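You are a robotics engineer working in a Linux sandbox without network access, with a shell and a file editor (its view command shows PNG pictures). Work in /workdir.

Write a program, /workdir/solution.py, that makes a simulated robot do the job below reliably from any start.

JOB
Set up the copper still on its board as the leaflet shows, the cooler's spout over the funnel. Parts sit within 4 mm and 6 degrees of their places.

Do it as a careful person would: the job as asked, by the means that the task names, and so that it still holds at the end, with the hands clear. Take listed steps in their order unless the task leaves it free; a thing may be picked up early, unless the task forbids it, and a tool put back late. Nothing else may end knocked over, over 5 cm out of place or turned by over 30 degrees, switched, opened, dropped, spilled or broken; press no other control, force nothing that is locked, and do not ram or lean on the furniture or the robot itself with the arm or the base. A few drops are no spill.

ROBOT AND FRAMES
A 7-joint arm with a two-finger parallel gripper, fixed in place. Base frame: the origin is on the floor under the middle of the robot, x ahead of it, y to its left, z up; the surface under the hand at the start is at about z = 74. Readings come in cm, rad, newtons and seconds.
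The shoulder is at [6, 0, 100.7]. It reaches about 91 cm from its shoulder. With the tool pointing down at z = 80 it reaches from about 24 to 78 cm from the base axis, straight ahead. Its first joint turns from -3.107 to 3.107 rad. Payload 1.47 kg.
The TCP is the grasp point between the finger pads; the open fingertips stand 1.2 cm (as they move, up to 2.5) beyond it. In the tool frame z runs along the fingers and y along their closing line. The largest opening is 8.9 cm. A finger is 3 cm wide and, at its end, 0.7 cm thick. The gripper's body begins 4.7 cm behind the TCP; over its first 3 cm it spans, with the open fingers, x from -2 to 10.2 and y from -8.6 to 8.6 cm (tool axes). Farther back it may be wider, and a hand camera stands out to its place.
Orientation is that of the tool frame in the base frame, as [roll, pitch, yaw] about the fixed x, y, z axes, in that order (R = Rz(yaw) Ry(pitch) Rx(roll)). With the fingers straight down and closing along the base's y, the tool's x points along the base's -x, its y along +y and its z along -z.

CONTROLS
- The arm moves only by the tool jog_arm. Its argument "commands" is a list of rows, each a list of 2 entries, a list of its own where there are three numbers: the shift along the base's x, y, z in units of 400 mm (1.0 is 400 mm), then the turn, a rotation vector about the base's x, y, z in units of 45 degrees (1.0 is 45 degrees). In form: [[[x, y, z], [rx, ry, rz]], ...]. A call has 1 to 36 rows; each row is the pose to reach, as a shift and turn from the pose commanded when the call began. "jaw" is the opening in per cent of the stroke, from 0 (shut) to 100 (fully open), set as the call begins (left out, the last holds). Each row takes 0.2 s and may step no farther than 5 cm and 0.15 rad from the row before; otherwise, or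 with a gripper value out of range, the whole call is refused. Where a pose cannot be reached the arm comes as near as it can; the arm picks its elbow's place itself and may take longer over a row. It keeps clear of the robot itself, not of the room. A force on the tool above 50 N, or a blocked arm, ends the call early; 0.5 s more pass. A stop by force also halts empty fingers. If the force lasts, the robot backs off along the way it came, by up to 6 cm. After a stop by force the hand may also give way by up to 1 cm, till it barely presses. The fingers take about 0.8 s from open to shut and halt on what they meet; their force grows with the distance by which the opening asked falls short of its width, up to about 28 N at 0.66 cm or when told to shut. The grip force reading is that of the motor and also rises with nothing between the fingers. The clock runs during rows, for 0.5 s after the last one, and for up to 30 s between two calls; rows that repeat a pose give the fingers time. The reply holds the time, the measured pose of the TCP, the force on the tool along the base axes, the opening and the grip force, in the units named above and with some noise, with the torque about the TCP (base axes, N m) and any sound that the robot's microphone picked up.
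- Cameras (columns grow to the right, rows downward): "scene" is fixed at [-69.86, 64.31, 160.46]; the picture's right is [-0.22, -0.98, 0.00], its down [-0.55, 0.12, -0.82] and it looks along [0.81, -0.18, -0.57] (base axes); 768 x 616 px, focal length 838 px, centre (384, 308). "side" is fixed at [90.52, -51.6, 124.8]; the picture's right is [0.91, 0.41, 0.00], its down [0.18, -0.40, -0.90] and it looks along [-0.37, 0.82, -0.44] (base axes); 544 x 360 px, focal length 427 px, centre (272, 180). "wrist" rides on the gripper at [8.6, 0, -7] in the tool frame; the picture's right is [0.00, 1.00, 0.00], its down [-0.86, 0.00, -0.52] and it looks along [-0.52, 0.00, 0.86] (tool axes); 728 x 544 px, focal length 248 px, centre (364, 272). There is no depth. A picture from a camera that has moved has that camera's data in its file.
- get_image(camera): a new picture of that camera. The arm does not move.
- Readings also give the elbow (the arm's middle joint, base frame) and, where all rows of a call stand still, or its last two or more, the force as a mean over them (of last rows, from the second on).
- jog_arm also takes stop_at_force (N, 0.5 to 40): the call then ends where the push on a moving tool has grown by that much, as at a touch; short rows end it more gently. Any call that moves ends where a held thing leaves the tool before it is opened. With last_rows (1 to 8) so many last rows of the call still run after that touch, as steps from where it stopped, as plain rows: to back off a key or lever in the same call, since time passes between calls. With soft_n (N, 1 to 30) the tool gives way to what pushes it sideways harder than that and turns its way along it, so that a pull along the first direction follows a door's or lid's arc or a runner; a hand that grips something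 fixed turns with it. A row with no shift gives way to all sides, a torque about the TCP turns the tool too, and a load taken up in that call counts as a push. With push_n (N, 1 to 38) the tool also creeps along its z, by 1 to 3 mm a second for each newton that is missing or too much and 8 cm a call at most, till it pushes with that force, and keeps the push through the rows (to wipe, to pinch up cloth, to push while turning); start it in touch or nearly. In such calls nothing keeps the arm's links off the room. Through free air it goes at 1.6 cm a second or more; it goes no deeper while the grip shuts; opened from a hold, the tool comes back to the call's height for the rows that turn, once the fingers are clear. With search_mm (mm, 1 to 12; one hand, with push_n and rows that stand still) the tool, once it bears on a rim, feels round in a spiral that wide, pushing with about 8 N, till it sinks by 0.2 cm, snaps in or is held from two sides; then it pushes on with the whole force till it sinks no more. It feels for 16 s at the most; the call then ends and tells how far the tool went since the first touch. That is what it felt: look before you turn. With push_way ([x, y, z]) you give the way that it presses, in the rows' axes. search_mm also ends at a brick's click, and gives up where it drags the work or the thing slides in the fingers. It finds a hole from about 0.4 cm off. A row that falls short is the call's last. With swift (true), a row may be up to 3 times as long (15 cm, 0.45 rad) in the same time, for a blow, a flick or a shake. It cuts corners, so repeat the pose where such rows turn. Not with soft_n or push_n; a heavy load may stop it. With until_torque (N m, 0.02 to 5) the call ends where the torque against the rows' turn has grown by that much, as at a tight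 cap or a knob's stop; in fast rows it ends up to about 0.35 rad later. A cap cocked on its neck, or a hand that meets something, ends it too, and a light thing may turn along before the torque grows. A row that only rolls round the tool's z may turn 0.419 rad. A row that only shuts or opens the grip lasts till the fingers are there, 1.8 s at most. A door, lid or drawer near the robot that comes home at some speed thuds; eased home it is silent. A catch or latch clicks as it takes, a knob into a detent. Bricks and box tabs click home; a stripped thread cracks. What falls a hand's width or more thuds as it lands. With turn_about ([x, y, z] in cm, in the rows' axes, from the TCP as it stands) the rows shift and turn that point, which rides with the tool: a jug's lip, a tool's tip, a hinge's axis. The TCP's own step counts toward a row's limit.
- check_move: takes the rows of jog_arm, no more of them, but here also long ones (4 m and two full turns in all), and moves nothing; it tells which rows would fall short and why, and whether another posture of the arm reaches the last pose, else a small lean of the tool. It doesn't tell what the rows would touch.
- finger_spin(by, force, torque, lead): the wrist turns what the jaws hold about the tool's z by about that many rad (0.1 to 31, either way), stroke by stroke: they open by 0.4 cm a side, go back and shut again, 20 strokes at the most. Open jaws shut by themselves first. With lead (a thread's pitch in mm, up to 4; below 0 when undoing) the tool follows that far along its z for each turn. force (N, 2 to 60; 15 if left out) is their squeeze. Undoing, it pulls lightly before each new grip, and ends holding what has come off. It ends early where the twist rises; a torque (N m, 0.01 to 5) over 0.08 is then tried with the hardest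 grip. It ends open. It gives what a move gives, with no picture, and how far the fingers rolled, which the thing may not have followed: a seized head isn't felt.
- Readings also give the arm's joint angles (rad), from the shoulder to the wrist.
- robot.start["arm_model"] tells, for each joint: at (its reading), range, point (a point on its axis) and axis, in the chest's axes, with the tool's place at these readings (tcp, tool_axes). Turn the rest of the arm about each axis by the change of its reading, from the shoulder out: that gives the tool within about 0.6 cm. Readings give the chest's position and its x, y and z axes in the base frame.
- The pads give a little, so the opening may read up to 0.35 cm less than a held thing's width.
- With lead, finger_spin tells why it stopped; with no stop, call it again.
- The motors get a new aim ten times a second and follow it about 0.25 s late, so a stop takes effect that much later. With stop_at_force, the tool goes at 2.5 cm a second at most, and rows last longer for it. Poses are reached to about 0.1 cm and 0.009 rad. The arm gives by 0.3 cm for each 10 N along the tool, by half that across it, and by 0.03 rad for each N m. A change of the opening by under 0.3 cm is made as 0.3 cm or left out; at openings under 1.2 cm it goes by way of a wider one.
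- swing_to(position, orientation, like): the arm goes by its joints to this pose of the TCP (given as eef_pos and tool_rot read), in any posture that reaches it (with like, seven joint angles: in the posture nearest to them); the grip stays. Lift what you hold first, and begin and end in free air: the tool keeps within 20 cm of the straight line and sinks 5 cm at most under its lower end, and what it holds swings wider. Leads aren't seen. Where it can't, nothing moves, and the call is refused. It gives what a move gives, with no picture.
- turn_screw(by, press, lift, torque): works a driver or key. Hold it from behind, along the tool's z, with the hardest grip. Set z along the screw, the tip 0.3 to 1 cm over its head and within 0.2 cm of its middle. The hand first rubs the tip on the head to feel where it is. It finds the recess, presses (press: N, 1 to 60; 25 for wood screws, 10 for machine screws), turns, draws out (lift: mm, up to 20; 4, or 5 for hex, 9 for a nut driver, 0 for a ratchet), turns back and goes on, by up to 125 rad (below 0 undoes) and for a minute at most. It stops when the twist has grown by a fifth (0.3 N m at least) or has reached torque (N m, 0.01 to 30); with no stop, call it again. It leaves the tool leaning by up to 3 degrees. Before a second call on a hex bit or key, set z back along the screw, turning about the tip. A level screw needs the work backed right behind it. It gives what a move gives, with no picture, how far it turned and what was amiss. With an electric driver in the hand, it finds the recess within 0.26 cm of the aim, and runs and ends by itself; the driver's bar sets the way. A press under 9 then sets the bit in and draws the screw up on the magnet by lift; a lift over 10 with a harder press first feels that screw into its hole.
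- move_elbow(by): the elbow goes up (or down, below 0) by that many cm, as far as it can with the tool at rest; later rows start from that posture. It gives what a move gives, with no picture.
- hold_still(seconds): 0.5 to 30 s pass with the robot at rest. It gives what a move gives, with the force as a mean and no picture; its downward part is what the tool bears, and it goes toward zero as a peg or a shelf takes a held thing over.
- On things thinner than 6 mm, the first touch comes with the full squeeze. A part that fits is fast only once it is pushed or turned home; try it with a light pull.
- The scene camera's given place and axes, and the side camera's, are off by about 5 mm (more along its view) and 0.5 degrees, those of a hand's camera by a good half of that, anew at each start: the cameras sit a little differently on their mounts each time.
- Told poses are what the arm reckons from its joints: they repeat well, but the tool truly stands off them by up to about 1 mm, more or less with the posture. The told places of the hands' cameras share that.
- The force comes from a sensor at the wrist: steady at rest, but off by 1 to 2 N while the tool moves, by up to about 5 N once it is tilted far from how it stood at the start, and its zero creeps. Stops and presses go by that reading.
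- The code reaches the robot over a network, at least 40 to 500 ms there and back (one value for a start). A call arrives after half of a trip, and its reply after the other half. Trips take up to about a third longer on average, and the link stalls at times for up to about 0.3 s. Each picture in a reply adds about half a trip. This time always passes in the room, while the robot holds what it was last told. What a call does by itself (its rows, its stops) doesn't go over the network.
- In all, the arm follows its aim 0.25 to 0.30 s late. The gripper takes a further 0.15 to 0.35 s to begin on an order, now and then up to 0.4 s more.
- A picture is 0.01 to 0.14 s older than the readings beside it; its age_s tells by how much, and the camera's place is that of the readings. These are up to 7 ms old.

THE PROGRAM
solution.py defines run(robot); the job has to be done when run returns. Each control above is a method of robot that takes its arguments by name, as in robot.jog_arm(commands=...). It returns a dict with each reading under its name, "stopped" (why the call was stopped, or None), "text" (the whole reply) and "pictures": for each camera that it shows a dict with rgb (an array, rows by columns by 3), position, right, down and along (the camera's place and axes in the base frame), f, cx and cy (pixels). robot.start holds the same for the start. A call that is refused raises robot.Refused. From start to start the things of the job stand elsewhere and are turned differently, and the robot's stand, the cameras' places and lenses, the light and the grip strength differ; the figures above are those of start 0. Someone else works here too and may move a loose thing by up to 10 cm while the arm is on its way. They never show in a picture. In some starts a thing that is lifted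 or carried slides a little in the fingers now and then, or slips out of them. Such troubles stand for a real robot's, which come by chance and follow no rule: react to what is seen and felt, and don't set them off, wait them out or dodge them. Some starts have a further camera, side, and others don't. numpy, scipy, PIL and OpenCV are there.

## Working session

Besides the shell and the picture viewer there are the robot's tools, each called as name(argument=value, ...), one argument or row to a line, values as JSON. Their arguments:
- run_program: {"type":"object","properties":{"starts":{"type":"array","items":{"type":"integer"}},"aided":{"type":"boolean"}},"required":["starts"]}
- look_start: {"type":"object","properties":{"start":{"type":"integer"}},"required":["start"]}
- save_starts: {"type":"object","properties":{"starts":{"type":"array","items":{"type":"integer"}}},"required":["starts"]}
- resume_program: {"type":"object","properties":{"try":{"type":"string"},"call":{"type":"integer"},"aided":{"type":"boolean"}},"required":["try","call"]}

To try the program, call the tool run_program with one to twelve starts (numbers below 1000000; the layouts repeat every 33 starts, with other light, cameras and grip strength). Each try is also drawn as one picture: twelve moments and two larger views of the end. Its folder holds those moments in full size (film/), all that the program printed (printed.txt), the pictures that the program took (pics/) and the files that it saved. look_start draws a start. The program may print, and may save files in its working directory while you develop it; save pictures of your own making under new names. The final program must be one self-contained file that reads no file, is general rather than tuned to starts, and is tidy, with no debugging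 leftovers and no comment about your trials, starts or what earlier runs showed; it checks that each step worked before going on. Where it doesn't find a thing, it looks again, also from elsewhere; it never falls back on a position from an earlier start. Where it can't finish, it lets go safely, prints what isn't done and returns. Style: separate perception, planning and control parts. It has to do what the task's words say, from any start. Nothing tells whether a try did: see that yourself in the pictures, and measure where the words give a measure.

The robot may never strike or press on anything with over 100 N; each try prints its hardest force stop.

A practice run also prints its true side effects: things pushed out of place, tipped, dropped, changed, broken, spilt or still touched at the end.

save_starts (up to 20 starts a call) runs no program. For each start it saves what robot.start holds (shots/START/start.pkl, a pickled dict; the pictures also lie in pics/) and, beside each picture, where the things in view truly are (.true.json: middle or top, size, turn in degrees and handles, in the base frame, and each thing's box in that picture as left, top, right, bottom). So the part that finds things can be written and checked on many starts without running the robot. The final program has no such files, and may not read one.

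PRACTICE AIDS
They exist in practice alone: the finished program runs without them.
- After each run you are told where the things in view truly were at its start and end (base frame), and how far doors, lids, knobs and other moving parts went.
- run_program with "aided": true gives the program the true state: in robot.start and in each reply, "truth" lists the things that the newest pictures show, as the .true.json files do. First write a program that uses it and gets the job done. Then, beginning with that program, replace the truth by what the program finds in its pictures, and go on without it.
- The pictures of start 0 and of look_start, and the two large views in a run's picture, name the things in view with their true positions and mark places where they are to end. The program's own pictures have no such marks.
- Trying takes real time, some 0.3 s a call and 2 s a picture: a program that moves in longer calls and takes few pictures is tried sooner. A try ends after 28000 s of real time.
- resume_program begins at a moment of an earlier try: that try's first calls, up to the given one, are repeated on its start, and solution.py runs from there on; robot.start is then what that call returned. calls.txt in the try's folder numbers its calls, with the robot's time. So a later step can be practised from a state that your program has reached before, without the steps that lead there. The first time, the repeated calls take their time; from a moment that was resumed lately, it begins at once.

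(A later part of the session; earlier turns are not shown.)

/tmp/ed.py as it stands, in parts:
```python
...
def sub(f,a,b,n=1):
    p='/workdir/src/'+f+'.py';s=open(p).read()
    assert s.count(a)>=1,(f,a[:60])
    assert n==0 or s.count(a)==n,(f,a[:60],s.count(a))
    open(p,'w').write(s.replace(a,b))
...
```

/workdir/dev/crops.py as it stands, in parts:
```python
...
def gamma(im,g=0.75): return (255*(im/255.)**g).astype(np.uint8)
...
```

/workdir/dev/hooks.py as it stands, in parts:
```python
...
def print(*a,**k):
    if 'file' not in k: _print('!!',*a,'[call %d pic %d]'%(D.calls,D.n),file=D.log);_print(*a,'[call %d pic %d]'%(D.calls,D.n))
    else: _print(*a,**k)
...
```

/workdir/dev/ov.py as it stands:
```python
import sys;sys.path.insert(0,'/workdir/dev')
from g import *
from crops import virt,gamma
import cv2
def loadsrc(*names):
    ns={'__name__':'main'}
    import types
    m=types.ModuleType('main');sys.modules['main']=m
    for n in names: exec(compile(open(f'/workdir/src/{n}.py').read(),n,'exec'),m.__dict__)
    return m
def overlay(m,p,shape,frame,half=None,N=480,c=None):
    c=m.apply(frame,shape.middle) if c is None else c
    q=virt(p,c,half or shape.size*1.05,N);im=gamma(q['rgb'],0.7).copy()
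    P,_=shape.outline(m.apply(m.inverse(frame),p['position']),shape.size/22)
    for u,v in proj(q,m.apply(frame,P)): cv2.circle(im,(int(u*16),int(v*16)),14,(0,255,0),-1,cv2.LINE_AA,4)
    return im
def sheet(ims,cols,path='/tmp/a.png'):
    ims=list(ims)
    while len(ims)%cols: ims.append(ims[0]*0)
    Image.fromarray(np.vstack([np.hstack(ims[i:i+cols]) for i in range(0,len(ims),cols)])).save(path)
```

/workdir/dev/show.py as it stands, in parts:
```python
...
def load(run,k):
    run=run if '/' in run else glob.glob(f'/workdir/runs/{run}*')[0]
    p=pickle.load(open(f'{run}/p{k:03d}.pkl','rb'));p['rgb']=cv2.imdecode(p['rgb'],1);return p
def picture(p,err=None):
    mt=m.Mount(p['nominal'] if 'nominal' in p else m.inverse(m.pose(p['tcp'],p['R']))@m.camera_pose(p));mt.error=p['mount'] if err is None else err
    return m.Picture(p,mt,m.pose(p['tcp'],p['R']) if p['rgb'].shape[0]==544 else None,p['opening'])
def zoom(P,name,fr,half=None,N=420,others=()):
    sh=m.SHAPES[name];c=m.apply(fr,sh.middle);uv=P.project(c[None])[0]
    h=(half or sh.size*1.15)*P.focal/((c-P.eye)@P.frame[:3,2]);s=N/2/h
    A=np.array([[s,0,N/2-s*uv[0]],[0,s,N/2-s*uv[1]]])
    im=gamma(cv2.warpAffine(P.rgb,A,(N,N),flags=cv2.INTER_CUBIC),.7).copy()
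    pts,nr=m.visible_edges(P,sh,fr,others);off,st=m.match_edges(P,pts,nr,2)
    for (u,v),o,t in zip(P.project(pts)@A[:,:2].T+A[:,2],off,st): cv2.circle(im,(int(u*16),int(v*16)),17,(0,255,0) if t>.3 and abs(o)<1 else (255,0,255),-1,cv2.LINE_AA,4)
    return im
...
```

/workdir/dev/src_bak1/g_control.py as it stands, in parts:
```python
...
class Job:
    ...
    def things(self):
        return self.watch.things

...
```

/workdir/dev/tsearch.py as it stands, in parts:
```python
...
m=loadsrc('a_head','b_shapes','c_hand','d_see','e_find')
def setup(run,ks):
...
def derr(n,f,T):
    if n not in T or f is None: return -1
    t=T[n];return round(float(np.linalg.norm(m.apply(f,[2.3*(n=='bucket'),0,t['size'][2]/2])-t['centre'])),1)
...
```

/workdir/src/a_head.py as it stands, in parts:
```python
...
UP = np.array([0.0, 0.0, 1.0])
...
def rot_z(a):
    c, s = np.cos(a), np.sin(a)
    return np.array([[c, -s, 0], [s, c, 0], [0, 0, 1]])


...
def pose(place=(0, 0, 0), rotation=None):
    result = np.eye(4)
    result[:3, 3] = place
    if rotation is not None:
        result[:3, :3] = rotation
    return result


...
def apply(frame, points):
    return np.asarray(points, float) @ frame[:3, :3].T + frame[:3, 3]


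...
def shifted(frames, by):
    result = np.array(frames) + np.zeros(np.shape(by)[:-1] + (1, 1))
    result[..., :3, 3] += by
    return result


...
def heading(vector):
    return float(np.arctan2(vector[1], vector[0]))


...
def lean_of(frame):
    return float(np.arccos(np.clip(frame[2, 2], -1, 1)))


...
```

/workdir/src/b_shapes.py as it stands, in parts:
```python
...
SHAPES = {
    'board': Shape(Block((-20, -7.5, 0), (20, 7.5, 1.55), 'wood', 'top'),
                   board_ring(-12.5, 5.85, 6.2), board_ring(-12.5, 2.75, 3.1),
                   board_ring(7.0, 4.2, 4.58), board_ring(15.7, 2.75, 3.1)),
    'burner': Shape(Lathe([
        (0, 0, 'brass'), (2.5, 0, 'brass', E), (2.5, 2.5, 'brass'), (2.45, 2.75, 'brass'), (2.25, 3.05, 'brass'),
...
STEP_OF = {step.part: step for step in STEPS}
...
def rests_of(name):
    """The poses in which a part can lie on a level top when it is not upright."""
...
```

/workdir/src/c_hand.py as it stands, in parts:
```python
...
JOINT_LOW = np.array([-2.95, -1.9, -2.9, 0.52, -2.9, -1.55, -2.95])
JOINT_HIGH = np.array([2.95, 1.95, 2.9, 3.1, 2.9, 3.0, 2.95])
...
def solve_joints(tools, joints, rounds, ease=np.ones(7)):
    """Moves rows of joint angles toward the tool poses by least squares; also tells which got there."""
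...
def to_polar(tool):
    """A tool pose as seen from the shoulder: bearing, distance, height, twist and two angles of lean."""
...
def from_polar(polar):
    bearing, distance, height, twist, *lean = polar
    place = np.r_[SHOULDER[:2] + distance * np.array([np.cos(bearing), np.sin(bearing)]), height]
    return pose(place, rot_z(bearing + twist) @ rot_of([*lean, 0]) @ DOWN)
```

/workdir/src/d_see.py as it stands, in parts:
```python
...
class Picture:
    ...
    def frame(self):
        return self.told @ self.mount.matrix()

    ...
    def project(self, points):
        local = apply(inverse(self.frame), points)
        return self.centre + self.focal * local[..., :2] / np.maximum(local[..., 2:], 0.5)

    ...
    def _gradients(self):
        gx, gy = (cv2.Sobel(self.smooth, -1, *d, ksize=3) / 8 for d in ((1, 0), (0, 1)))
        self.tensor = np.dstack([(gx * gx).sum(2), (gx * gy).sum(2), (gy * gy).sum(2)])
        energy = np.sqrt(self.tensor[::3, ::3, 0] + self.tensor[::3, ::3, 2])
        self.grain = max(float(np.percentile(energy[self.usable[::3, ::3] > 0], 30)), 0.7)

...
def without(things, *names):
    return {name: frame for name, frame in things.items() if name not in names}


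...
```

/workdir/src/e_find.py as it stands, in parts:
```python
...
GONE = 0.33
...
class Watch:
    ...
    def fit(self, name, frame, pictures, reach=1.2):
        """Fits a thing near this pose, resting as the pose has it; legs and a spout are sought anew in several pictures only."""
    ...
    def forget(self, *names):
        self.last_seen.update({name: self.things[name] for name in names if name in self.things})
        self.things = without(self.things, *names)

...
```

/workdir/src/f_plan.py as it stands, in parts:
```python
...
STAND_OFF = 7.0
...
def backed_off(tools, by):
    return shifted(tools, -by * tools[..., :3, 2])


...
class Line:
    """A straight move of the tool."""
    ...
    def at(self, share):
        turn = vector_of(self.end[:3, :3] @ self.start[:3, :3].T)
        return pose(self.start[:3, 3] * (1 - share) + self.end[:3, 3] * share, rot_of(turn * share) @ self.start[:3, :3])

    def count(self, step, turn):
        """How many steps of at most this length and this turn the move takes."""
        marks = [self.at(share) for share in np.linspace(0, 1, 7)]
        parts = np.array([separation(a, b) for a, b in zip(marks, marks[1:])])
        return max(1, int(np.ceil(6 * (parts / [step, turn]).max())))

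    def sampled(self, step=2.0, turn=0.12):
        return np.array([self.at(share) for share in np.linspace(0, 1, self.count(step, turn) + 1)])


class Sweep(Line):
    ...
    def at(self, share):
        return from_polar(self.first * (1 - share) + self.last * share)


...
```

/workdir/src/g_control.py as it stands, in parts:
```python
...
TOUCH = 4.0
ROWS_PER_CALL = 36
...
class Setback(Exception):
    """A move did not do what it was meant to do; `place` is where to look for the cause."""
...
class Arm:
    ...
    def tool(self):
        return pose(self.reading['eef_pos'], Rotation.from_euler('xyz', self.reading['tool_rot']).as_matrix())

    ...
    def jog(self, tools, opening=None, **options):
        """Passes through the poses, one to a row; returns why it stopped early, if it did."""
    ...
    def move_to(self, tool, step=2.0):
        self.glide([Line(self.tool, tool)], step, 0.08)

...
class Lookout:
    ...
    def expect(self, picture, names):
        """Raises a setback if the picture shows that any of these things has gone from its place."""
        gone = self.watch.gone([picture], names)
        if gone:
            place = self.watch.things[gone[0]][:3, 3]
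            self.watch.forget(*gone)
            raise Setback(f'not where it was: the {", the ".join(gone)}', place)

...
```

```bash
cd /workdir; cat dev/ed.py; cat dev/hooks.py; cat dev/show.py; cat dev/tsearch.py; cat dev/t2.py; cat dev/resume.py; ls runs | tail -30
```

```text
import re
def sub(f,a,b,n=1):
    p='/workdir/src/'+f+'.py';s=open(p).read()
    assert s.count(a)>=1,(f,a[:60])
    assert n==0 or s.count(a)==n,(f,a[:60],s.count(a))
    open(p,'w').write(s.replace(a,b))
def cut(f,a,b,new=''):
    "replace from the start of a up to (not incl.) b"
    p='/workdir/src/'+f+'.py';s=open(p).read();i=s.index(a);j=s.index(b,i) if b else len(s)
    open(p,'w').write(s[:i]+new+s[j:]);return s[i:j]


# ---- dev hooks ----
import sys,os,pickle,time
sys.path.insert(0,'/workdir/dev')
import tr as _tr
np.set_printoptions(suppress=True,linewidth=200,precision=2)
class _M: pass
_m=_M();_m.rot_z,_m.rot_y,_m.pose=rot_z,rot_y,pose
D=_M();D.truth={};D.raw={};D.n=0;D.calls=0;D.t0=time.time();D.job=None;D.log=open('log.txt','w',buffering=1);D.depth=0
def _p(*a): print(*a,file=D.log)
_print=print
def print(*a,**k):
    if 'file' not in k: _print('!!',*a,'[call %d pic %d]'%(D.calls,D.n),file=D.log);_print(*a,'[call %d pic %d]'%(D.calls,D.n))
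    else: _print(*a,**k)
def _truth(L):
    if L:
        D.truth.update(_tr.frames(_m,L));D.raw.update({_tr.NAMES.get(t['name'],t['name']):t for t in L})
def _err(name,frame):
    if name not in D.raw or frame is None: return ''
    t=D.raw[name];c=apply(frame,[2.3*(name=='bucket'),0,t['size'][2]/2])
    return 'err %s lean %.1f/%s'%(c-t['centre'],np.degrees(lean_of(frame)),t['tilt'])+(' dyaw %.1f'%np.degrees(wrap(yaw_of(frame)-np.radians(t['yaw']),np.pi/2 if name=='stand' else 2*np.pi)) if has_yaw(name) else '')
class _Robot:
    def __init__(s,r): s.r=r;s.start=r.start;s.Refused=r.Refused;_truth(r.start.get('truth'));pickle.dump(r.start,open('start.pkl','wb'))
    def __getattr__(s,k):
        f=getattr(s.r,k)
        def g(**kw):
            D.calls+=1
            o=f(**kw);_truth(o.get('truth'))
            if k=='get_image':
                a=D.job.arm;p=dict(o['pictures'][kw['camera']]);p.update(nominal=D.job.watch.mount.nominal,tcp=a.tool[:3,3],R=a.tool[:3,:3],q=a.joints,opening=a.opening,truth=o.get('truth'),things=dict(D.job.watch.things),mount=D.job.watch.mount.error.copy(),call=D.calls,bench=D.job.watch.bench,field=D.job.watch.field,transfer=None if D.job.mover.transfer is None else (D.job.mover.transfer.step.part,D.job.mover.grasp))
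                p['rgb']=cv2.imencode('.png',p['rgb'])[1]
                pickle.dump(p,open('p%03d.pkl'%D.n,'wb'));_p(' [pic %d call %d %ds]'%(D.n,D.calls,time.time()-D.t0));D.n+=1
            elif o['stopped'] or k!='jog_arm' or 'short' in o['text'] or 'jaw' in kw or 'stop_at_force' in kw or 'heard' in o['text'] or 'sound' in o['text']:
                _p('  call',D.calls,k,{a:round(b,1) for a,b in kw.items() if a in('jaw','stop_at_force')},'->',np.array(o['eef_pos']),'F',np.array(o['force']),'open',o['opening'],o['grasp_force'],(o['stopped'] or '')[:60],*(['q',np.array(o['joint angles'])] if 'stop_at_force' not in kw else []),*[l for l in o['text'].split('\n') if 'sound' in l or 'heard' in l or 'short' in l])
            return o
        return g
def _wrapfit(name):
    f=getattr(Watch,name)
    def g(s,what,*a,**k):
        n=getattr(what,'part',what);before=s.things.get(n);t=time.time();r=f(s,what,*a,**k)
        if name=='in_hand': before=s.things[n]
        if name=='at_seat': before=a[0]
        if r is None or (name=='check' and r.score>.5): return r
        mv='' if before is None or r.frame is None else 'moved %s %.1fdeg'%(r.frame[:3,3]-before[:3,3],np.degrees(separation(r.frame,before)[1]))
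        _p('  %s %s sc %.2f sup %.2f n %d'%(name,n,r.score,r.support,r.count),mv,_err(n,r.frame),*(('at',r.frame[:3,3],'%.0fs'%(time.time()-t)) if name=='_sight' and r.frame is not None else ()));return r
    setattr(Watch,name,g)
for _n in('follow','in_hand','settle','at_seat','check','_sight'): _wrapfit(_n)
_fa=Watch.find_all
def _fa2(s,*a):
    _fa(s,*a);_p('mount',s.mount.error[:3],np.degrees(s.mount.error[3:]),'missing',s.missing)
Watch.find_all=_fa2
_mv=Mover.move
def _mv2(s,r):
    st=r.step;_p('== %s%s call %d %ds'%(st.part,' ASIDE' if st.spot is not None else '',D.calls,time.time()-D.t0),'tilt %.0f'%np.degrees(np.arccos(-r.grasp[2,2])),to_polar(r.pick),to_polar(r.place),'q3 %.1f'%s.arm.joints[2])
    if st.spot is not None: print('aside',st.part)
    _mv(s,r)
Mover.move=_mv2
_fd=Mover._feel_down
def _fd2(s,pl):
    r=_fd(s,pl);_p('  touch short %.2f'%r,(s.arm.tool-pl)[:3,3])
    if r>=SEATED: print('jam',s.transfer.step.part,'%.2f'%r)
    return r
Mover._feel_down=_fd2
_cp=Lookout.check_placed
def _cp2(s,step,seat):
    _cp(s,step,seat);n=step.part
    _p('  PLACED',n,'misfit %.2f'%misfit(step,s.watch.things),apply(inverse(s.watch.things['board']),s.watch.things[n][:3,3])-step.place,*(('TRUE',apply(inverse(D.truth['board']),D.truth[n][:3,3])-step.place,D.raw[n]['tilt']) if n in D.truth and 'board' in D.truth else ()))
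    if misfit(step,s.watch.things)>1: print('misfit',n,'%.2f'%misfit(step,s.watch.things))
Lookout.check_placed=_cp2
def run(robot):
    D.job=Job(_Robot(robot));D.job.run();print('real %ds'%(time.time()-D.t0))
"usage: show.py RUN pic[:name[:half]] ...  (name -> zoom + overlay of believed pose)"
import sys;sys.path.insert(0,'/workdir/dev')
from ov import *
import tr
m=loadsrc('a_head','b_shapes','c_hand','d_see','e_find')
def load(run,k):
    run=run if '/' in run else glob.glob(f'/workdir/runs/{run}*')[0]
    p=pickle.load(open(f'{run}/p{k:03d}.pkl','rb'));p['rgb']=cv2.imdecode(p['rgb'],1);return p
def picture(p,err=None):
    mt=m.Mount(p['nominal'] if 'nominal' in p else m.inverse(m.pose(p['tcp'],p['R']))@m.camera_pose(p));mt.error=p['mount'] if err is None else err
    return m.Picture(p,mt,m.pose(p['tcp'],p['R']) if p['rgb'].shape[0]==544 else None,p['opening'])
def zoom(P,name,fr,half=None,N=420,others=()):
    sh=m.SHAPES[name];c=m.apply(fr,sh.middle);uv=P.project(c[None])[0]
    h=(half or sh.size*1.15)*P.focal/((c-P.eye)@P.frame[:3,2]);s=N/2/h
    A=np.array([[s,0,N/2-s*uv[0]],[0,s,N/2-s*uv[1]]])
    im=gamma(cv2.warpAffine(P.rgb,A,(N,N),flags=cv2.INTER_CUBIC),.7).copy()
    pts,nr=m.visible_edges(P,sh,fr,others);off,st=m.match_edges(P,pts,nr,2)
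    for (u,v),o,t in zip(P.project(pts)@A[:,:2].T+A[:,2],off,st): cv2.circle(im,(int(u*16),int(v*16)),17,(0,255,0) if t>.3 and abs(o)<1 else (255,0,255),-1,cv2.LINE_AA,4)
    return im
if __name__=='__main__':
    ims=[]
    for a in sys.argv[2:]:
        a=a.split(':');p=load(sys.argv[1],int(a[0]));P=picture(p)
        if len(a)==1: im=np.zeros((420,420,3),np.uint8);im[:314]=gamma(cv2.resize(P.rgb,(420,314),interpolation=cv2.INTER_AREA),.8)
        else:
            n=a[1].rstrip('!')
            if a[1].endswith('!'): fr=m.shifted(tr.frames(m,p['truth'])[n],[0,0,0])
            else:
                try: fr=load(sys.argv[1],int(a[0])+1)['things'][n]
                except FileNotFoundError: fr=p['things'][n]
            im=zoom(P,n,fr,float(a[2]) if len(a)>2 else None)
        cv2.putText(im,':'.join(a),(4,412),0,.5,(255,255,0));ims.append(im)
    sheet(ims,min(4,len(ims)))
"tsearch.py RUN pics(comma) names(comma) x,y [reach]: replay a search"
from data import *
import time
from show import load
m=loadsrc('a_head','b_shapes','c_hand','d_see','e_find')
def setup(run,ks):
    ps=[load(run,k) for k in ks];p=ps[-1]
    w=m.Watch(np.eye(4),pickle.load(open(glob.glob(f'/workdir/runs/{run}*')[0]+'/start.pkl','rb'))['pictures']['wrist']);w.mount.nominal=p['nominal'];w.mount.error=p['mount']
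    w.things=dict(p['things']);w.certainty=dict.fromkeys(w.things,1.);w.bench=p['bench'];w.field=p['field']
    P=[m.Picture(q,w.mount,m.pose(q['tcp'],q['R']),q['opening']) for q in ps]
    T={}
    for q in ps:
        for t in q['truth'] or []: T[tr.NAMES.get(t['name'],t['name'])]=t
    w.placed={s.part for s in m.STEPS if m.misfit(s,w.things)<1.5}
    return w,P,T
def derr(n,f,T):
    if n not in T or f is None: return -1
    t=T[n];return round(float(np.linalg.norm(m.apply(f,[2.3*(n=='bucket'),0,t['size'][2]/2])-t['centre'])),1)
def wrap(T):
    for fn in ('seek','at_seat'):
        def mk(f,fn):
            def g(w,n,*a):
                t=time.time();r=f(w,n,*a)
                print('  ',fn,n,(len(a[1]),a[2]) if fn=='seek' else '','sc %.2f sup %.2f n %d'%(r.score,r.support,r.count),'err',derr(n,r.frame,T),'' if r.frame is None else ('lean %.0f/%s'%(np.degrees(m.lean_of(r.frame)),T.get(n,{}).get('tilt')),r.frame[:3,3].round(1)),'%.0fs'%(time.time()-t));return r
            return g
        setattr(m.Watch,fn,mk(getattr(m.Watch,fn),fn))
if __name__=='__main__':
    w,P,T=setup(sys.argv[1],list(map(int,sys.argv[2].split(','))));names=sys.argv[3].split(',');wrap(T)
    mid=np.r_[list(map(float,sys.argv[4].split(','))),74]
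    print('gone',w.gone(P,w.things),[(n,T[n]['centre'],T[n]['tilt']) for n in names if n in T])
    w.find(names,P,mid,float(sys.argv[5]) if len(sys.argv)>5 else 26,4)
    print({n:(round(w.certainty[n],2),derr(n,w.things[n],T)) for n in names if n in w.things})
from data import *
import time
m=loadsrc('a_head','b_shapes','c_hand','d_see','e_find')
def derr(n,f,T):
    if n=='cradle': n='pipe'
    if n not in T: return -1
    t=T[n];return round(float(np.linalg.norm(m.apply(f,[2.3*(n=='bucket'),0,t['size'][2]/2])-t['centre'])),1)
V='-v' in sys.argv
def log(w,n,b):
    global t
    L=sorted(getattr(w,'last',[]),key=lambda x:-x.score);w.last=[]
    if b.frame is None: print('  ',n,'none');return
    e=derr(n,b.frame,T);rival=[x for x in L if np.linalg.norm(m.apply(x.frame,m.SHAPES[n].middle)-m.apply(b.frame,m.SHAPES[n].middle))>3][:1]
    if V or b.score<.45 or e>1.2 or m.lean_of(b.frame)>.1 or (rival and rival[0].score>b.score-.2) or time.time()-t>25:
        print('  %-11s %.0fs'%(n,time.time()-t),' | '.join('%.2f s%.2f c%.2f k%.2f e%s l%.0f'%(x.score,x.support,x.colour,getattr(x,'coarse',0),derr(n,x.frame,T),np.degrees(m.lean_of(x.frame))) for x in [b]+[x for x in L if x is not b][:1]+rival))
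    t=time.time()
_fa=m.Watch._fits_at
def fa(w,*a):
    r=_fa(w,*a);w.last=getattr(w,'last',[])+r;return r
m.Watch._fits_at=fa
_si=m.Watch._sight
def si(w,n,*a):
    r=_si(w,n,*a);log(w,n,r);return r
m.Watch._sight=si
for r in RUNS:
    if not any(a in r for a in sys.argv[1:]): continue
    st,mt,P,F,T=survey(m,r);t0=t=time.time();print(r[-11:])
    w=m.Watch(np.eye(4),st['pictures']['wrist']);w.mount=mt
    az=m.heading(F['board'][:3,3]-m.SHOULDER);mid=m.SHOULDER+55*np.array([np.cos(az),np.sin(az),0])
    w.find_all(P,mid)
    print(' ->','%.0fs'%(time.time()-t0),'missing',w.missing,'bad',{n:derr(n,f,T) for n,f in w.things.items() if derr(n,f,T)>.35},mt.error[:3],np.degrees(mt.error[3:]),' '.join('%s%.0f'%(n[:3],100*v) for n,v in w.certainty.items()),flush=True)
    ims=[]
    for p in P[:6]:
        im=gamma(p.rgb,.8).copy()
        for n,f in w.things.items():
            for u,v in p.project(m.visible_edges(p,m.SHAPES[n],f)[0]): cv2.circle(im,(int(u),int(v)),int(n=='leaflet')*2,(0,255,0),-1)
        for u,v in p.project(np.c_[(o:=np.vstack([m.along_outline(w.bench,2),m.along_outline(w.field,1)])),0*o[:,0]+74]).clip(-9,999): cv2.circle(im,(int(u),int(v)),1,(255,255,0),-1)
        ims.append(im)
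    sheet(ims[:4],2,'/tmp/%s.png'%r.split('/')[-1])
# needs RESUME=(run,pic) defined before; optional STOP_AFTER, SEARCH
_run0=run
def run(robot):
    R=_glob.glob('/workdir/runs/%s*'%RESUME[0])[0];p=pickle.load(open(R+'/p%03d.pkl'%RESUME[1],'rb'));s0=pickle.load(open(R+'/start.pkl','rb'))
    robot.start['pictures']=s0['pictures'];_truth(s0.get('truth'))
    D.job=j=Job(_Robot(robot));w=j.watch;w.mount.nominal=p['nominal'];w.mount.error=p['mount'];w.things=dict(p['things']);w.certainty=dict.fromkeys(w.things,1.0)
    w.bench=p['bench'];w.field=p.get('field',p['bench']);j.unchecked=[];j.lookout.bearing=heading(w.things['board'][:3,3]-SHOULDER)
    w.forget(*globals().get('FORGET',()))
    if 'STOP_AFTER' in globals():
        f=j._next_step;j._next_step=lambda:(lambda s:s if s and STEPS.index(s)<=STEPS.index(STEP_OF[STOP_AFTER]) else None)(f());j._inspect=lambda:None
    if 'SEARCH' in globals(): j.lookout.search(np.array(SEARCH))
    j.run();print('real %ds'%(time.time()-D.t0))
import glob as _glob
007_start56
007_start57
007_start58
007_start59
007_start60
007_start63
007_start65
008_start5
009_start5
010_start5
011_start5
012_start67
012_start72
012_start78
012_start83
012_start92
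012_start98
013_start0
013_start3
014_start0
014_start3
015_start0
016_start10
016_start11
016_start3
016_start7
017_start1
017_start17
017_start32
017_start4
```

```bash
cd /workdir; cp -r src dev/src_bak3; cat dev/tr.py dev/data.py; cat > /tmp/e1.py <<'EOF'
import sys;sys.path.insert(0,'/workdir/dev')
from ed import sub,cut
# B
sub('e_find',"if name not in STEP_OF or name == 'pipe' or (seated and","if name not in STEP_OF or (seated and")
sub('e_find',"else without(self.things, name, 'rack')\n","else without(self.things, name, 'rack', *['cradle'] * (name == 'pipe'))\n")
# C
sub('e_find',"if sighting and sighting.score < GONE - 0.18 * (name in self.dim)]","\n                if sighting and max(sighting.score, sighting.support) < GONE - 0.18 * (name in self.dim)]")
sub('e_find',"sightings.items() \n","sightings.items()\n")
sub('g_control',"self.lookout.expect(picture, without(watch.things, part, 'leaflet'))","self.lookout.expect(picture, watch.neighbours(part))")
sub('e_find',"    def gone(self","""    def neighbours(self, name):
        \"\"\"The other parts that stand close to this one.\"\"\"
        place = self.things[name][:2, 3]
        return [other for other, frame in without(self.things, name).items()
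                if other in STEP_OF and np.linalg.norm(frame[:2, 3] - place) < SHAPES[name].size + SHAPES[other].size + 12]

    def gone(self""")
sub('e_find',"""            if name in self.things and name != 'cradle':
""","""            if name in self.things and name != 'cradle':
""")
# E
sub('g_control',"        arm.move_to(backed_off(arm.tool, STAND_OFF), 1.6)\n\n    def empty","        arm.try_to(backed_off(arm.tool, STAND_OFF), 1.6)\n\n    def empty")
sub('g_control',"    def feel_along(","""    def try_to(self, tool, step=2.0):
        \"\"\"Goes straight toward a pose, as far as the arm reaches.\"\"\"
        line = Line(self.tool, tool)
        stopped = self.jog([line.at(share) for share in eased(line.count(step, 0.08))])
        if stopped and np.linalg.norm(self.reading['force']) > 2 * TOUCH:
            raise Setback(f'the arm did not get through ({stopped})')

    def feel_along(""")
sub('g_control',"""            count = leg.count(step, turn) + 2
            speeds = np.minimum(1, 0.35 * np.minimum(np.arange(count) + 1, count - np.arange(count)))
            if calls[-1] and len(calls[-1]) + count > ROWS_PER_CALL:
                calls.append([])
            calls[-1] += [leg.at(share) for share in np.cumsum(speeds) / speeds.sum()]
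""","""            tools = [leg.at(share) for share in eased(leg.count(step, turn))]
            if calls[-1] and len(calls[-1]) + len(tools) > ROWS_PER_CALL:
                calls.append([])
            calls[-1] += tools
""")
sub('g_control',"class Arm:\n",'''def eased(count):
    """Shares of a way of so many steps, with shorter steps at its ends."""
    index = np.arange(count + 2)
    speeds = np.minimum(1, 0.35 * np.minimum(index + 1, count + 2 - index))
    return np.cumsum(speeds) / speeds.sum()


class Arm:
''')
EOF
python3 /tmp/e1.py; grep -n "fell short\|short" runs/017_start32/log.txt | tail -8; grep -n "!!" runs/017_start*/log.txt | cut -c1-200 | head -60
```

```text
"truth -> frames"
import numpy as np
NAMES={'still board':'board','spirit burner':'burner','wick holder':'wick','iron stand':'stand','clay heat dish':'dish','still pot':'pot','herb column':'column','lavender basket':'basket','onion helmet':'helmet','collecting flask':'flask','enamel funnel':'funnel','cooler pedestal':'pedestal','cooler bucket':'bucket','cooling coil':'coil','swan neck pipe':'pipe','dial thermometer':'thermometer'}
def frames(m,L):
    F={}
    for t in L:
        if t['name'] not in NAMES: continue
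        n=NAMES[t['name']];c=np.array(t['centre'],float);R=m.rot_z(np.radians(t['yaw']));h=t['size'][2]/2
        if t['tilt']>20: R=R@m.rot_y(np.radians(t['tilt']))
        F[n]=m.pose(c-R@[2.3*(n=='bucket'),0,h],R)
    return F
import sys;sys.path.insert(0,'/workdir/dev')
from ov import *
import tr
np.set_printoptions(suppress=True,linewidth=200,precision=2)
def survey(m,run,n=8):
    "-> start, mount, pictures, truth frames, raw truth"
    st=pickle.load(open(run+'/start.pkl','rb'))
    tool=m.pose(st['eef_pos'],m.Rotation.from_euler('xyz',st['tool_rot']).as_matrix())
    mt=m.Mount(m.inverse(tool)@m.camera_pose(st['pictures']['wrist']));P=[];T={}
    for t in st.get('truth') or []: T[t['name']]=t
    for f in sorted(glob.glob(run+'/p0*.pkl'))[:7 if '012_' in run or '011_' in run else 8]:
        p=pickle.load(open(f,'rb'))
        if p['rgb'].ndim<3: p['rgb']=cv2.imdecode(p['rgb'],1)
        P.append(m.Picture(p,mt,m.pose(p['tcp'],p['R']),p['opening']))
        for t in p['truth'] or []: T[t['name']]=t
    return st,mt,P,tr.frames(m,T.values()),{tr.NAMES.get(k,k):v for k,v in T.items()}
RUNS=sorted(glob.glob('/workdir/runs/01[2-9]_*')+glob.glob('/workdir/runs/0[2-9]?_*'))+sorted(glob.glob('/workdir/runs/007_*'))+['/workdir/runs/011_start5']
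149:  touch short 0.03 [ 0.09 -0.03  0.03]
151:  call 109 jog_arm {} -> [ 62.1  -46.34  98.76] F [-0.5  0.4 -0.3] open 8.27 0.0  q [-0.68  1.   -0.01  0.5  -0.01  1.47  0.12] out of reach, approached as far as the arm can: row 6 (row 6: the arm is stretched; short by 0.9 cm and 0.0 rad)
153:  call 110 jog_arm {} -> [ 61.94 -46.3   99.35] F [-0.3  0.3 -0.6] open 8.27 0.0  q [-0.68  1.07 -0.01  0.37 -0.01  1.54  0.12] out of reach, approached as far as the arm can: row 1 (row 1: the arm is stretched; short by 1.3 cm and 0.0 rad)
155:  call 111 jog_arm {} -> [ 61.89 -46.19  99.72] F [-0.4  0.5 -0.5] open 8.27 0.1  q [-0.68  1.05 -0.01  0.39 -0.01  1.54  0.12] out of reach, approached as far as the arm can: row 1 (row 1: the arm is stretched; short by 1.5 cm and 0.0 rad)
194:  touch short 0.02 [ 0.02 -0.04  0.02]
209:  touch short 0.05 [0.01 0.02 0.05]
224:  touch short -0.00 [-0.03  0.03 -0.  ]
239:  touch short 0.06 [ 0.01 -0.02  0.06]
runs/017_start1/log.txt:73:!! Setback: not where it was: the pipe. [call 46 pic 22]
runs/017_start1/log.txt:174:!! Stopped: the wick cannot be found. [call 164 pic 76]
runs/017_start1/log.txt:175:!! Not done: wick, stand, dish, pot, column, basket, helmet, flask, funnel, pedestal, bucket, coil, pipe, thermometer. [call 164 pic 76]
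runs/017_start1/log.txt:176:!! real 1814s [call 164 pic 76]
runs/017_start17/log.txt:98:!! Setback: the arm did not get through (stopped in row 6: the held thing left the tool; the commanded pose is now the measured one). [call 66 pic 25]
runs/017_start17/log.txt:168:!! Setback: not where it was: the rack. [call 140 pic 59]
runs/017_start17/log.txt:181:!! Setback: not where it was: the rack. [call 149 pic 63]
runs/017_start17/log.txt:195:!! Setback: not where it was: the rack. [call 158 pic 67]
runs/017_start17/log.txt:208:!! Setback: not where it was: the rack. [call 167 pic 71]
runs/017_start17/log.txt:221:!! Setback: not where it was: the rack. [call 176 pic 75]
runs/017_start17/log.txt:234:!! Setback: not where it was: the rack. [call 185 pic 79]
runs/017_start17/log.txt:248:!! Setback: not where it was: the rack. [call 194 pic 83]
runs/017_start17/log.txt:262:!! Setback: not where it was: the rack. [call 203 pic 87]
runs/017_start17/log.txt:268:!! Stopped: the dish cannot be put in its place. [call 210 pic 90]
runs/017_start17/log.txt:269:!! Not done: dish, pot, column, basket, helmet, flask, funnel, pedestal, bucket, coil, pipe, thermometer. [call 210 pic 90]
runs/017_start17/log.txt:270:!! real 1692s [call 210 pic 90]
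runs/017_start32/log.txt:62:!! aside pedestal [call 38 pic 18]
runs/017_start32/log.txt:152:!! Setback: the arm did not get through (None). [call 109 pic 36]
runs/017_start32/log.txt:154:!! Setback: the arm cannot rise. [call 110 pic 36]
runs/017_start32/log.txt:156:!! Setback: the arm cannot rise. [call 111 pic 36]
runs/017_start32/log.txt:247:!! Setback: the flask did not stay where it was put. [call 203 pic 72]
runs/017_start32/log.txt:314:!! Stopped: the flask cannot be found. [call 288 pic 114]
runs/017_start32/log.txt:315:!! Not done: flask, funnel, pedestal, bucket, coil, pipe, thermometer. [call 288 pic 114]
runs/017_start32/log.txt:316:!! real 3527s [call 288 pic 114]
runs/017_start4/log.txt:276:!! Setback: the pipe cannot be reached. [call 208 pic 67]
runs/017_start4/log.txt:295:!! Setback: the pipe cannot be reached. [call 228 pic 76]
runs/017_start4/log.txt:307:!! Setback: the pipe cannot be reached. [call 242 pic 82]
runs/017_start4/log.txt:325:!! Stopped: the pipe cannot be put in its place. [call 261 pic 91]
runs/017_start4/log.txt:326:!! Not done: pipe, thermometer. [call 261 pic 91]
runs/017_start4/log.txt:327:!! real 2109s [call 261 pic 91]
```

```bash
cd /workdir; cat > /tmp/e2.py <<'EOF'
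import sys;sys.path.insert(0,'/workdir/dev')
from ed import sub,cut
sub('g_control',"        if stopped and np.linalg.norm(self.reading['force']) > 2 * TOUCH:\n","        if stopped:\n")
sub('c_hand',"""    for remaining in range(rounds, -1, -1):
""","""    low, high = np.minimum(JOINT_LOW, joints), np.maximum(JOINT_HIGH, joints)
    for remaining in range(rounds, -1, -1):
""")
sub('c_hand',"/ 0.4), JOINT_LOW, JOINT_HIGH)","/ 0.4), low, high)")
sub('c_hand',"    return solve_joints(tools, joints, 24,","    return solve_joints(tools, np.clip(joints, JOINT_LOW, JOINT_HIGH), 24,")
sub('c_hand',"-2.9, 0.52, -2.9","-2.9, 0.56, -2.9")
sub('g_control',"""            arm.jog(Line(arm.tool, shifted(arm.tool, max(high[2] - arm.tool[2, 3], 1.0) * UP)).sampled(2.0)[1:])
""","""            now = to_polar(arm.tool)
            arm.feel_along([(from_polar([now[0], min(now[1], 58), max(now[2] + 1, high[2]), *now[3:]]), 0.5)], 2 * TOUCH)
""")
EOF
python3 /tmp/e2.py; cat dev/tplan.py; cat dev/ov.py; python3 - <<'EOF'
import sys;sys.path.insert(0,'/workdir/dev')
from show import *
for run in ('017_start1',):
  for k in range(0,76):
    p=load(run,k);T={t['name']:t for t in p['truth'] or []}
    if 'wick holder' in T:
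        P=picture(p);t=T['wick holder'];print(k,round(float(np.linalg.norm(P.eye-t['centre']))),end='; ')
print(t)
EOF
```

```text
import sys,time;sys.path.insert(0,'/workdir/dev')
from ov import *
from tr import frames
np.set_printoptions(suppress=True,linewidth=200,precision=2)
m=loadsrc('a_head','b_shapes','c_hand','d_see','e_find','f_plan')
import os;ONLY=os.environ.get("ONLY")
for s in map(int,sys.argv[1:]):
    F=frames(m,truth(s).values());F['cradle']=F['pipe'].copy()
    for n in F:
        if m.lean_of(F[n])>0.1: F[n]=m.pose([*F[n][:2,3],74])
    pts=np.array([f[:3,3] for f in F.values()]);bench=m.outline_of((pts[:,None]+m.circle(6,0,8)).reshape(-1,3))
    b=F['board'];az=m.heading(b[:3,3]-m.SHOULDER);tool=m.from_polar([az,48,106,0,0,-.5]);q=m.usual_joints(tool[None])[0][0]
    out=[];T0=time.time()
    def do(tr):
        global tool,q
        F[tr.step.part]=tr.goal;tool=m.backed_off(tr.place,7);q=m.usual_joints(tool[None])[0][0]
        th=np.degrees(np.arccos(-tr.grasp[2,2]))*(1 if tr.grasp[2,0]>-1e-6 else -1)
        if abs(th)>1 or tr.step.spot is not None: out.append('%s%s:%d'%(tr.step.part[:4],'-ASIDE' if tr.step.spot is not None else '',round(th)))
    for st in m.STEPS[::-1] if not ONLY else []:
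        tr=m.plan_early(st,F,bench,tool,q) if st.part in F else None
        if tr: do(tr)
    out.append('(%d)'%(time.time()-T0))
    for st in m.STEPS:
        if ONLY and st.part not in ONLY: F[st.part]=b@m.pose(st.place);continue
        if st.part not in F: out.append(st.part+':absent');F[st.part]=b@m.pose(st.place);continue
        for _ in range(4):
            tr=m.plan_next(st,F,bench,tool,q)
            if tr is None: out.append(st.part+':FAIL');F[st.part]=b@m.pose(st.place);break
            do(tr)
            if tr.step is st: break
    print(s,round(time.time()-T0),' '.join(out),flush=True)
import sys;sys.path.insert(0,'/workdir/dev')
from g import *
from crops import virt,gamma
import cv2
def loadsrc(*names):
    ns={'__name__':'main'}
    import types
    m=types.ModuleType('main');sys.modules['main']=m
    for n in names: exec(compile(open(f'/workdir/src/{n}.py').read(),n,'exec'),m.__dict__)
    return m
def overlay(m,p,shape,frame,half=None,N=480,c=None):
    c=m.apply(frame,shape.middle) if c is None else c
    q=virt(p,c,half or shape.size*1.05,N);im=gamma(q['rgb'],0.7).copy()
    P,_=shape.outline(m.apply(m.inverse(frame),p['position']),shape.size/22)
    for u,v in proj(q,m.apply(frame,P)): cv2.circle(im,(int(u*16),int(v*16)),14,(0,255,0),-1,cv2.LINE_AA,4)
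    return im
def sheet(ims,cols,path='/tmp/a.png'):
    ims=list(ims)
    while len(ims)%cols: ims.append(ims[0]*0)
    Image.fromarray(np.vstack([np.hstack(ims[i:i+cols]) for i in range(0,len(ims),cols)])).save(path)
0 53; 1 47; 2 56; 3 45; 4 37; 5 43; 6 32; 7 33; 8 47; 9 33; 10 31; 11 34; 12 36; 13 52; 14 70; 15 52; 16 49; 17 64; 18 44; 19 42; 20 40; 21 24; 22 41; 23 39; 24 38; 25 23; 26 24; 27 25; 28 52; 29 47; 30 57; 31 46; 32 37; 33 42; 34 32; 35 33; 36 47; 37 33; 38 31; 39 34; 40 36; 41 52; 42 70; 43 52; 44 49; 45 64; 46 18; 47 36; 48 38; 49 43; 50 40; 51 40; 52 49; 53 47; 54 45; 55 23; 56 24; 57 25; 58 52; 59 47; 60 57; 61 46; 62 37; 63 43; 64 32; 65 33; 66 47; 67 33; 68 31; 69 34; 70 36; 71 52; 72 70; 73 52; 74 49; 75 64; {'name': 'wick holder', 'centre': [37.7, -15.8, 75.1], 'size': [2.2, 2.2, 3.5], 'yaw': -50.0, 'tilt': 71, 'foot_top_z': [73.3, 77.0]}
```

```bash
cd /workdir/dev; (OMP_NUM_THREADS=1 nice python3 tplan.py $(seq 0 32) > /tmp/plan_all.txt 2>&1 &) ; cat > t5.py <<'EOF'
from show import *
ims=[];ch=[]
for k in (46,21,25,26,27,10):
    p=load('017_start1',k);P=picture(p);c=np.array([37.7,-15.8,75.1]);uv=P.project(c[None])[0];N=260
    h=3.0*P.focal/((c-P.eye)@P.frame[:3,2]);s=N/2/h
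    A=np.array([[s,0,N/2-s*uv[0]],[0,s,N/2-s*uv[1]]])
    ims.append(gamma(cv2.warpAffine(P.rgb,A,(N,N),flags=cv2.INTER_CUBIC),.7))
    L=np.log(P.smooth+6);c_=(L[...,0]-L[...,2]);c_-=np.median(c_)
    ch.append(np.repeat(np.clip(cv2.warpAffine(c_,A,(N,N),flags=cv2.INTER_CUBIC)*200+60,0,255).astype(np.uint8)[...,None],3,2))
sheet(ims+ch,6)
EOF
python3 t5.py
```

```text
(no output)
```

View /tmp/a.png

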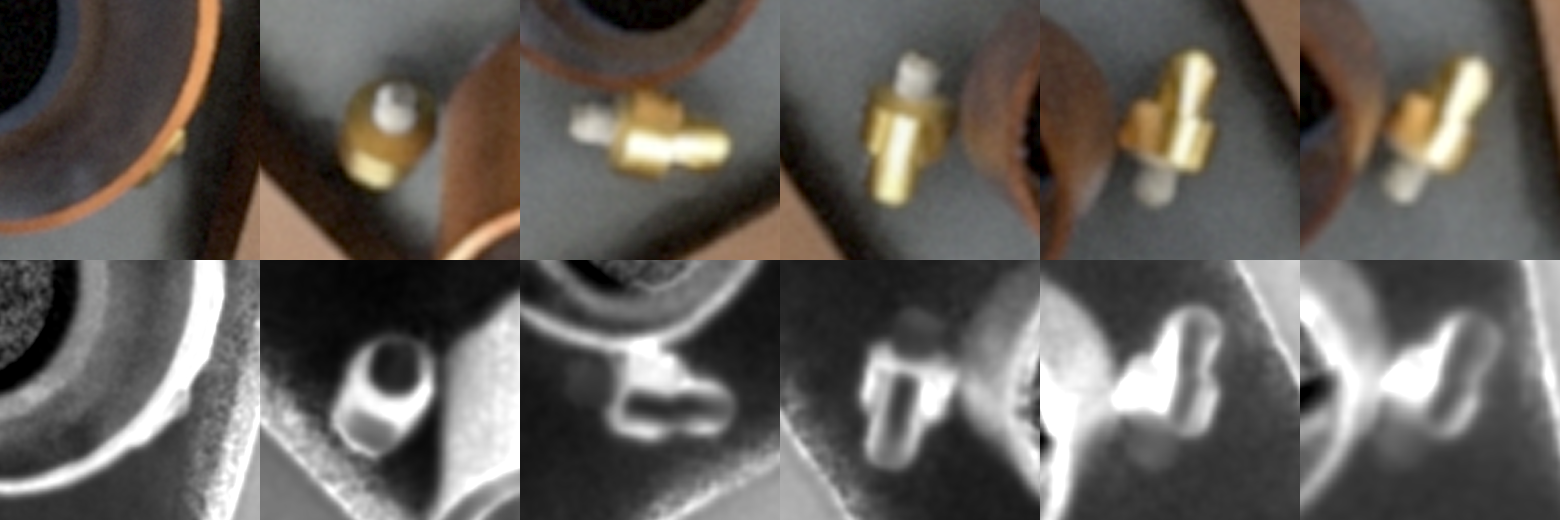

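```bash
cd /workdir/dev; cat > t6.py <<'EOF'
from tsearch import *
from show import zoom
import copy
def tint(P,mode,k):
    Q=copy.copy(P);Q._cache={kk:v for kk,v in P._cache.items() if kk=='colours'}
    S=P.smooth
    if mode=='lin': X=np.dstack([S,k*(S[...,0]-S[...,2])])
    elif mode=='log':
        L=np.log(S+12);X=100*np.dstack([L,k*(L[...,0]-L[...,2])])
    elif mode=='yel':
        L=np.log(S+12);X=100*np.dstack([L.mean(2),k*((L[...,0]+L[...,1])/2-L[...,2])])
    elif mode=='sat':
        L=np.log(S+12);L-=np.median(L[::4,::4].reshape(-1,3),axis=0)*0
        c=(L[...,0]+L[...,1])/2-L[...,2];X=100*np.dstack([L.mean(2),k*np.tanh(c/0.5)*.5])
    Q.smooth=np.float32(X);Q._gradients();Q.smooth=S;return Q
w,P,T=setup('017_start1',[25,26,27,21])
w.forget('wick','pipe')
sh=m.SHAPES['wick'];print([round(np.degrees(m.lean_of(r))) for r in m.rests_of('wick')])
rest=min(m.rests_of('wick'),key=lambda r:abs(m.lean_of(r)-1.25))
ims=[]
for mode,k in (('lin',0),('lin',2),('lin',4),('log',0),('log',2),('yel',1),('yel',2),('sat',2),('sat',4)):
    Q=[tint(p,mode,k) for p in P];out=[]
    for a in np.radians(np.arange(0,360,15)):
        r=m.pose(rotation=m.rot_z(a))@rest;f=m.shifted(r,np.array([37.7,-15.8,74])-m.apply(r,sh.middle)*[1,1,0])
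        s=w.fit('wick',f,Q,1.2);out.append((s.support,s.colour,np.degrees(m.heading(s.frame[:3,2])),np.degrees(m.lean_of(s.frame)),derr('wick',s.frame,T),s.frame))
    out.sort(key=lambda o:-o[0]);print(mode,k,'grain %.1f'%Q[0].grain,' | '.join('%.2f c%.2f h%.0f l%.0f e%.1f'%o[:5] for o in out[:3]+[o for o in out if abs(o[2]-out[0][2])>25][:1]))
    if (mode,k) in (('lin',0),('yel',2),('sat',4)): ims+=[zoom(q,'wick',out[0][5],3,300) for q in Q]
sheet(ims,4)
EOF
OMP_NUM_THREADS=1 python3 t6.py
```

```text
[72, 90, 122, 180]
lin 0 grain 1.7 0.34 c0.54 h48 l71 e0.0 | 0.34 c0.51 h37 l70 e0.2 | 0.32 c0.51 h52 l72 e0.0 | 0.28 c0.26 h137 l74 e0.8
lin 2 grain 2.2 0.34 c0.51 h52 l72 e0.0 | 0.34 c0.53 h49 l72 e0.0 | 0.32 c0.50 h37 l72 e0.2 | 0.23 c0.10 h147 l74 e0.6
lin 4 grain 2.9 0.37 c0.48 h53 l71 e0.1 | 0.34 c0.55 h47 l72 e0.1 | 0.32 c0.54 h41 l74 e0.2 | 0.26 c0.17 h-166 l71 e0.8
log 0 grain 1.8 0.38 c0.54 h50 l72 e0.1 | 0.36 c0.54 h49 l73 e0.1 | 0.32 c0.53 h39 l71 e0.2 | 0.30 c0.28 h136 l77 e0.9
log 2 grain 2.3 0.38 c0.53 h51 l73 e0.0 | 0.37 c0.54 h49 l74 e0.1 | 0.31 c0.46 h40 l73 e0.0 | 0.29 c0.26 h-138 l78 e0.1
yel 1 grain 1.2 0.40 c0.53 h51 l72 e0.1 | 0.38 c0.54 h49 l73 e0.1 | 0.28 c0.34 h69 l71 e0.4 | 0.28 c0.26 h-138 l77 e0.2
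yel 2 grain 1.5 0.39 c0.55 h46 l75 e0.1 | 0.39 c0.53 h51 l73 e0.0 | 0.38 c0.46 h40 l73 e0.0 | 0.30 c0.26 h-138 l77 e0.1
sat 2 grain 1.4 0.45 c0.55 h50 l73 e0.1 | 0.44 c0.55 h48 l73 e0.1 | 0.37 c0.54 h40 l72 e0.1 | 0.30 c0.26 h-137 l78 e0.1
sat 4 grain 2.0 0.47 c0.55 h46 l74 e0.1 | 0.47 c0.55 h49 l74 e0.1 | 0.41 c0.52 h42 l73 e0.1 | 0.29 c0.25 h-137 l76 e0.1
```

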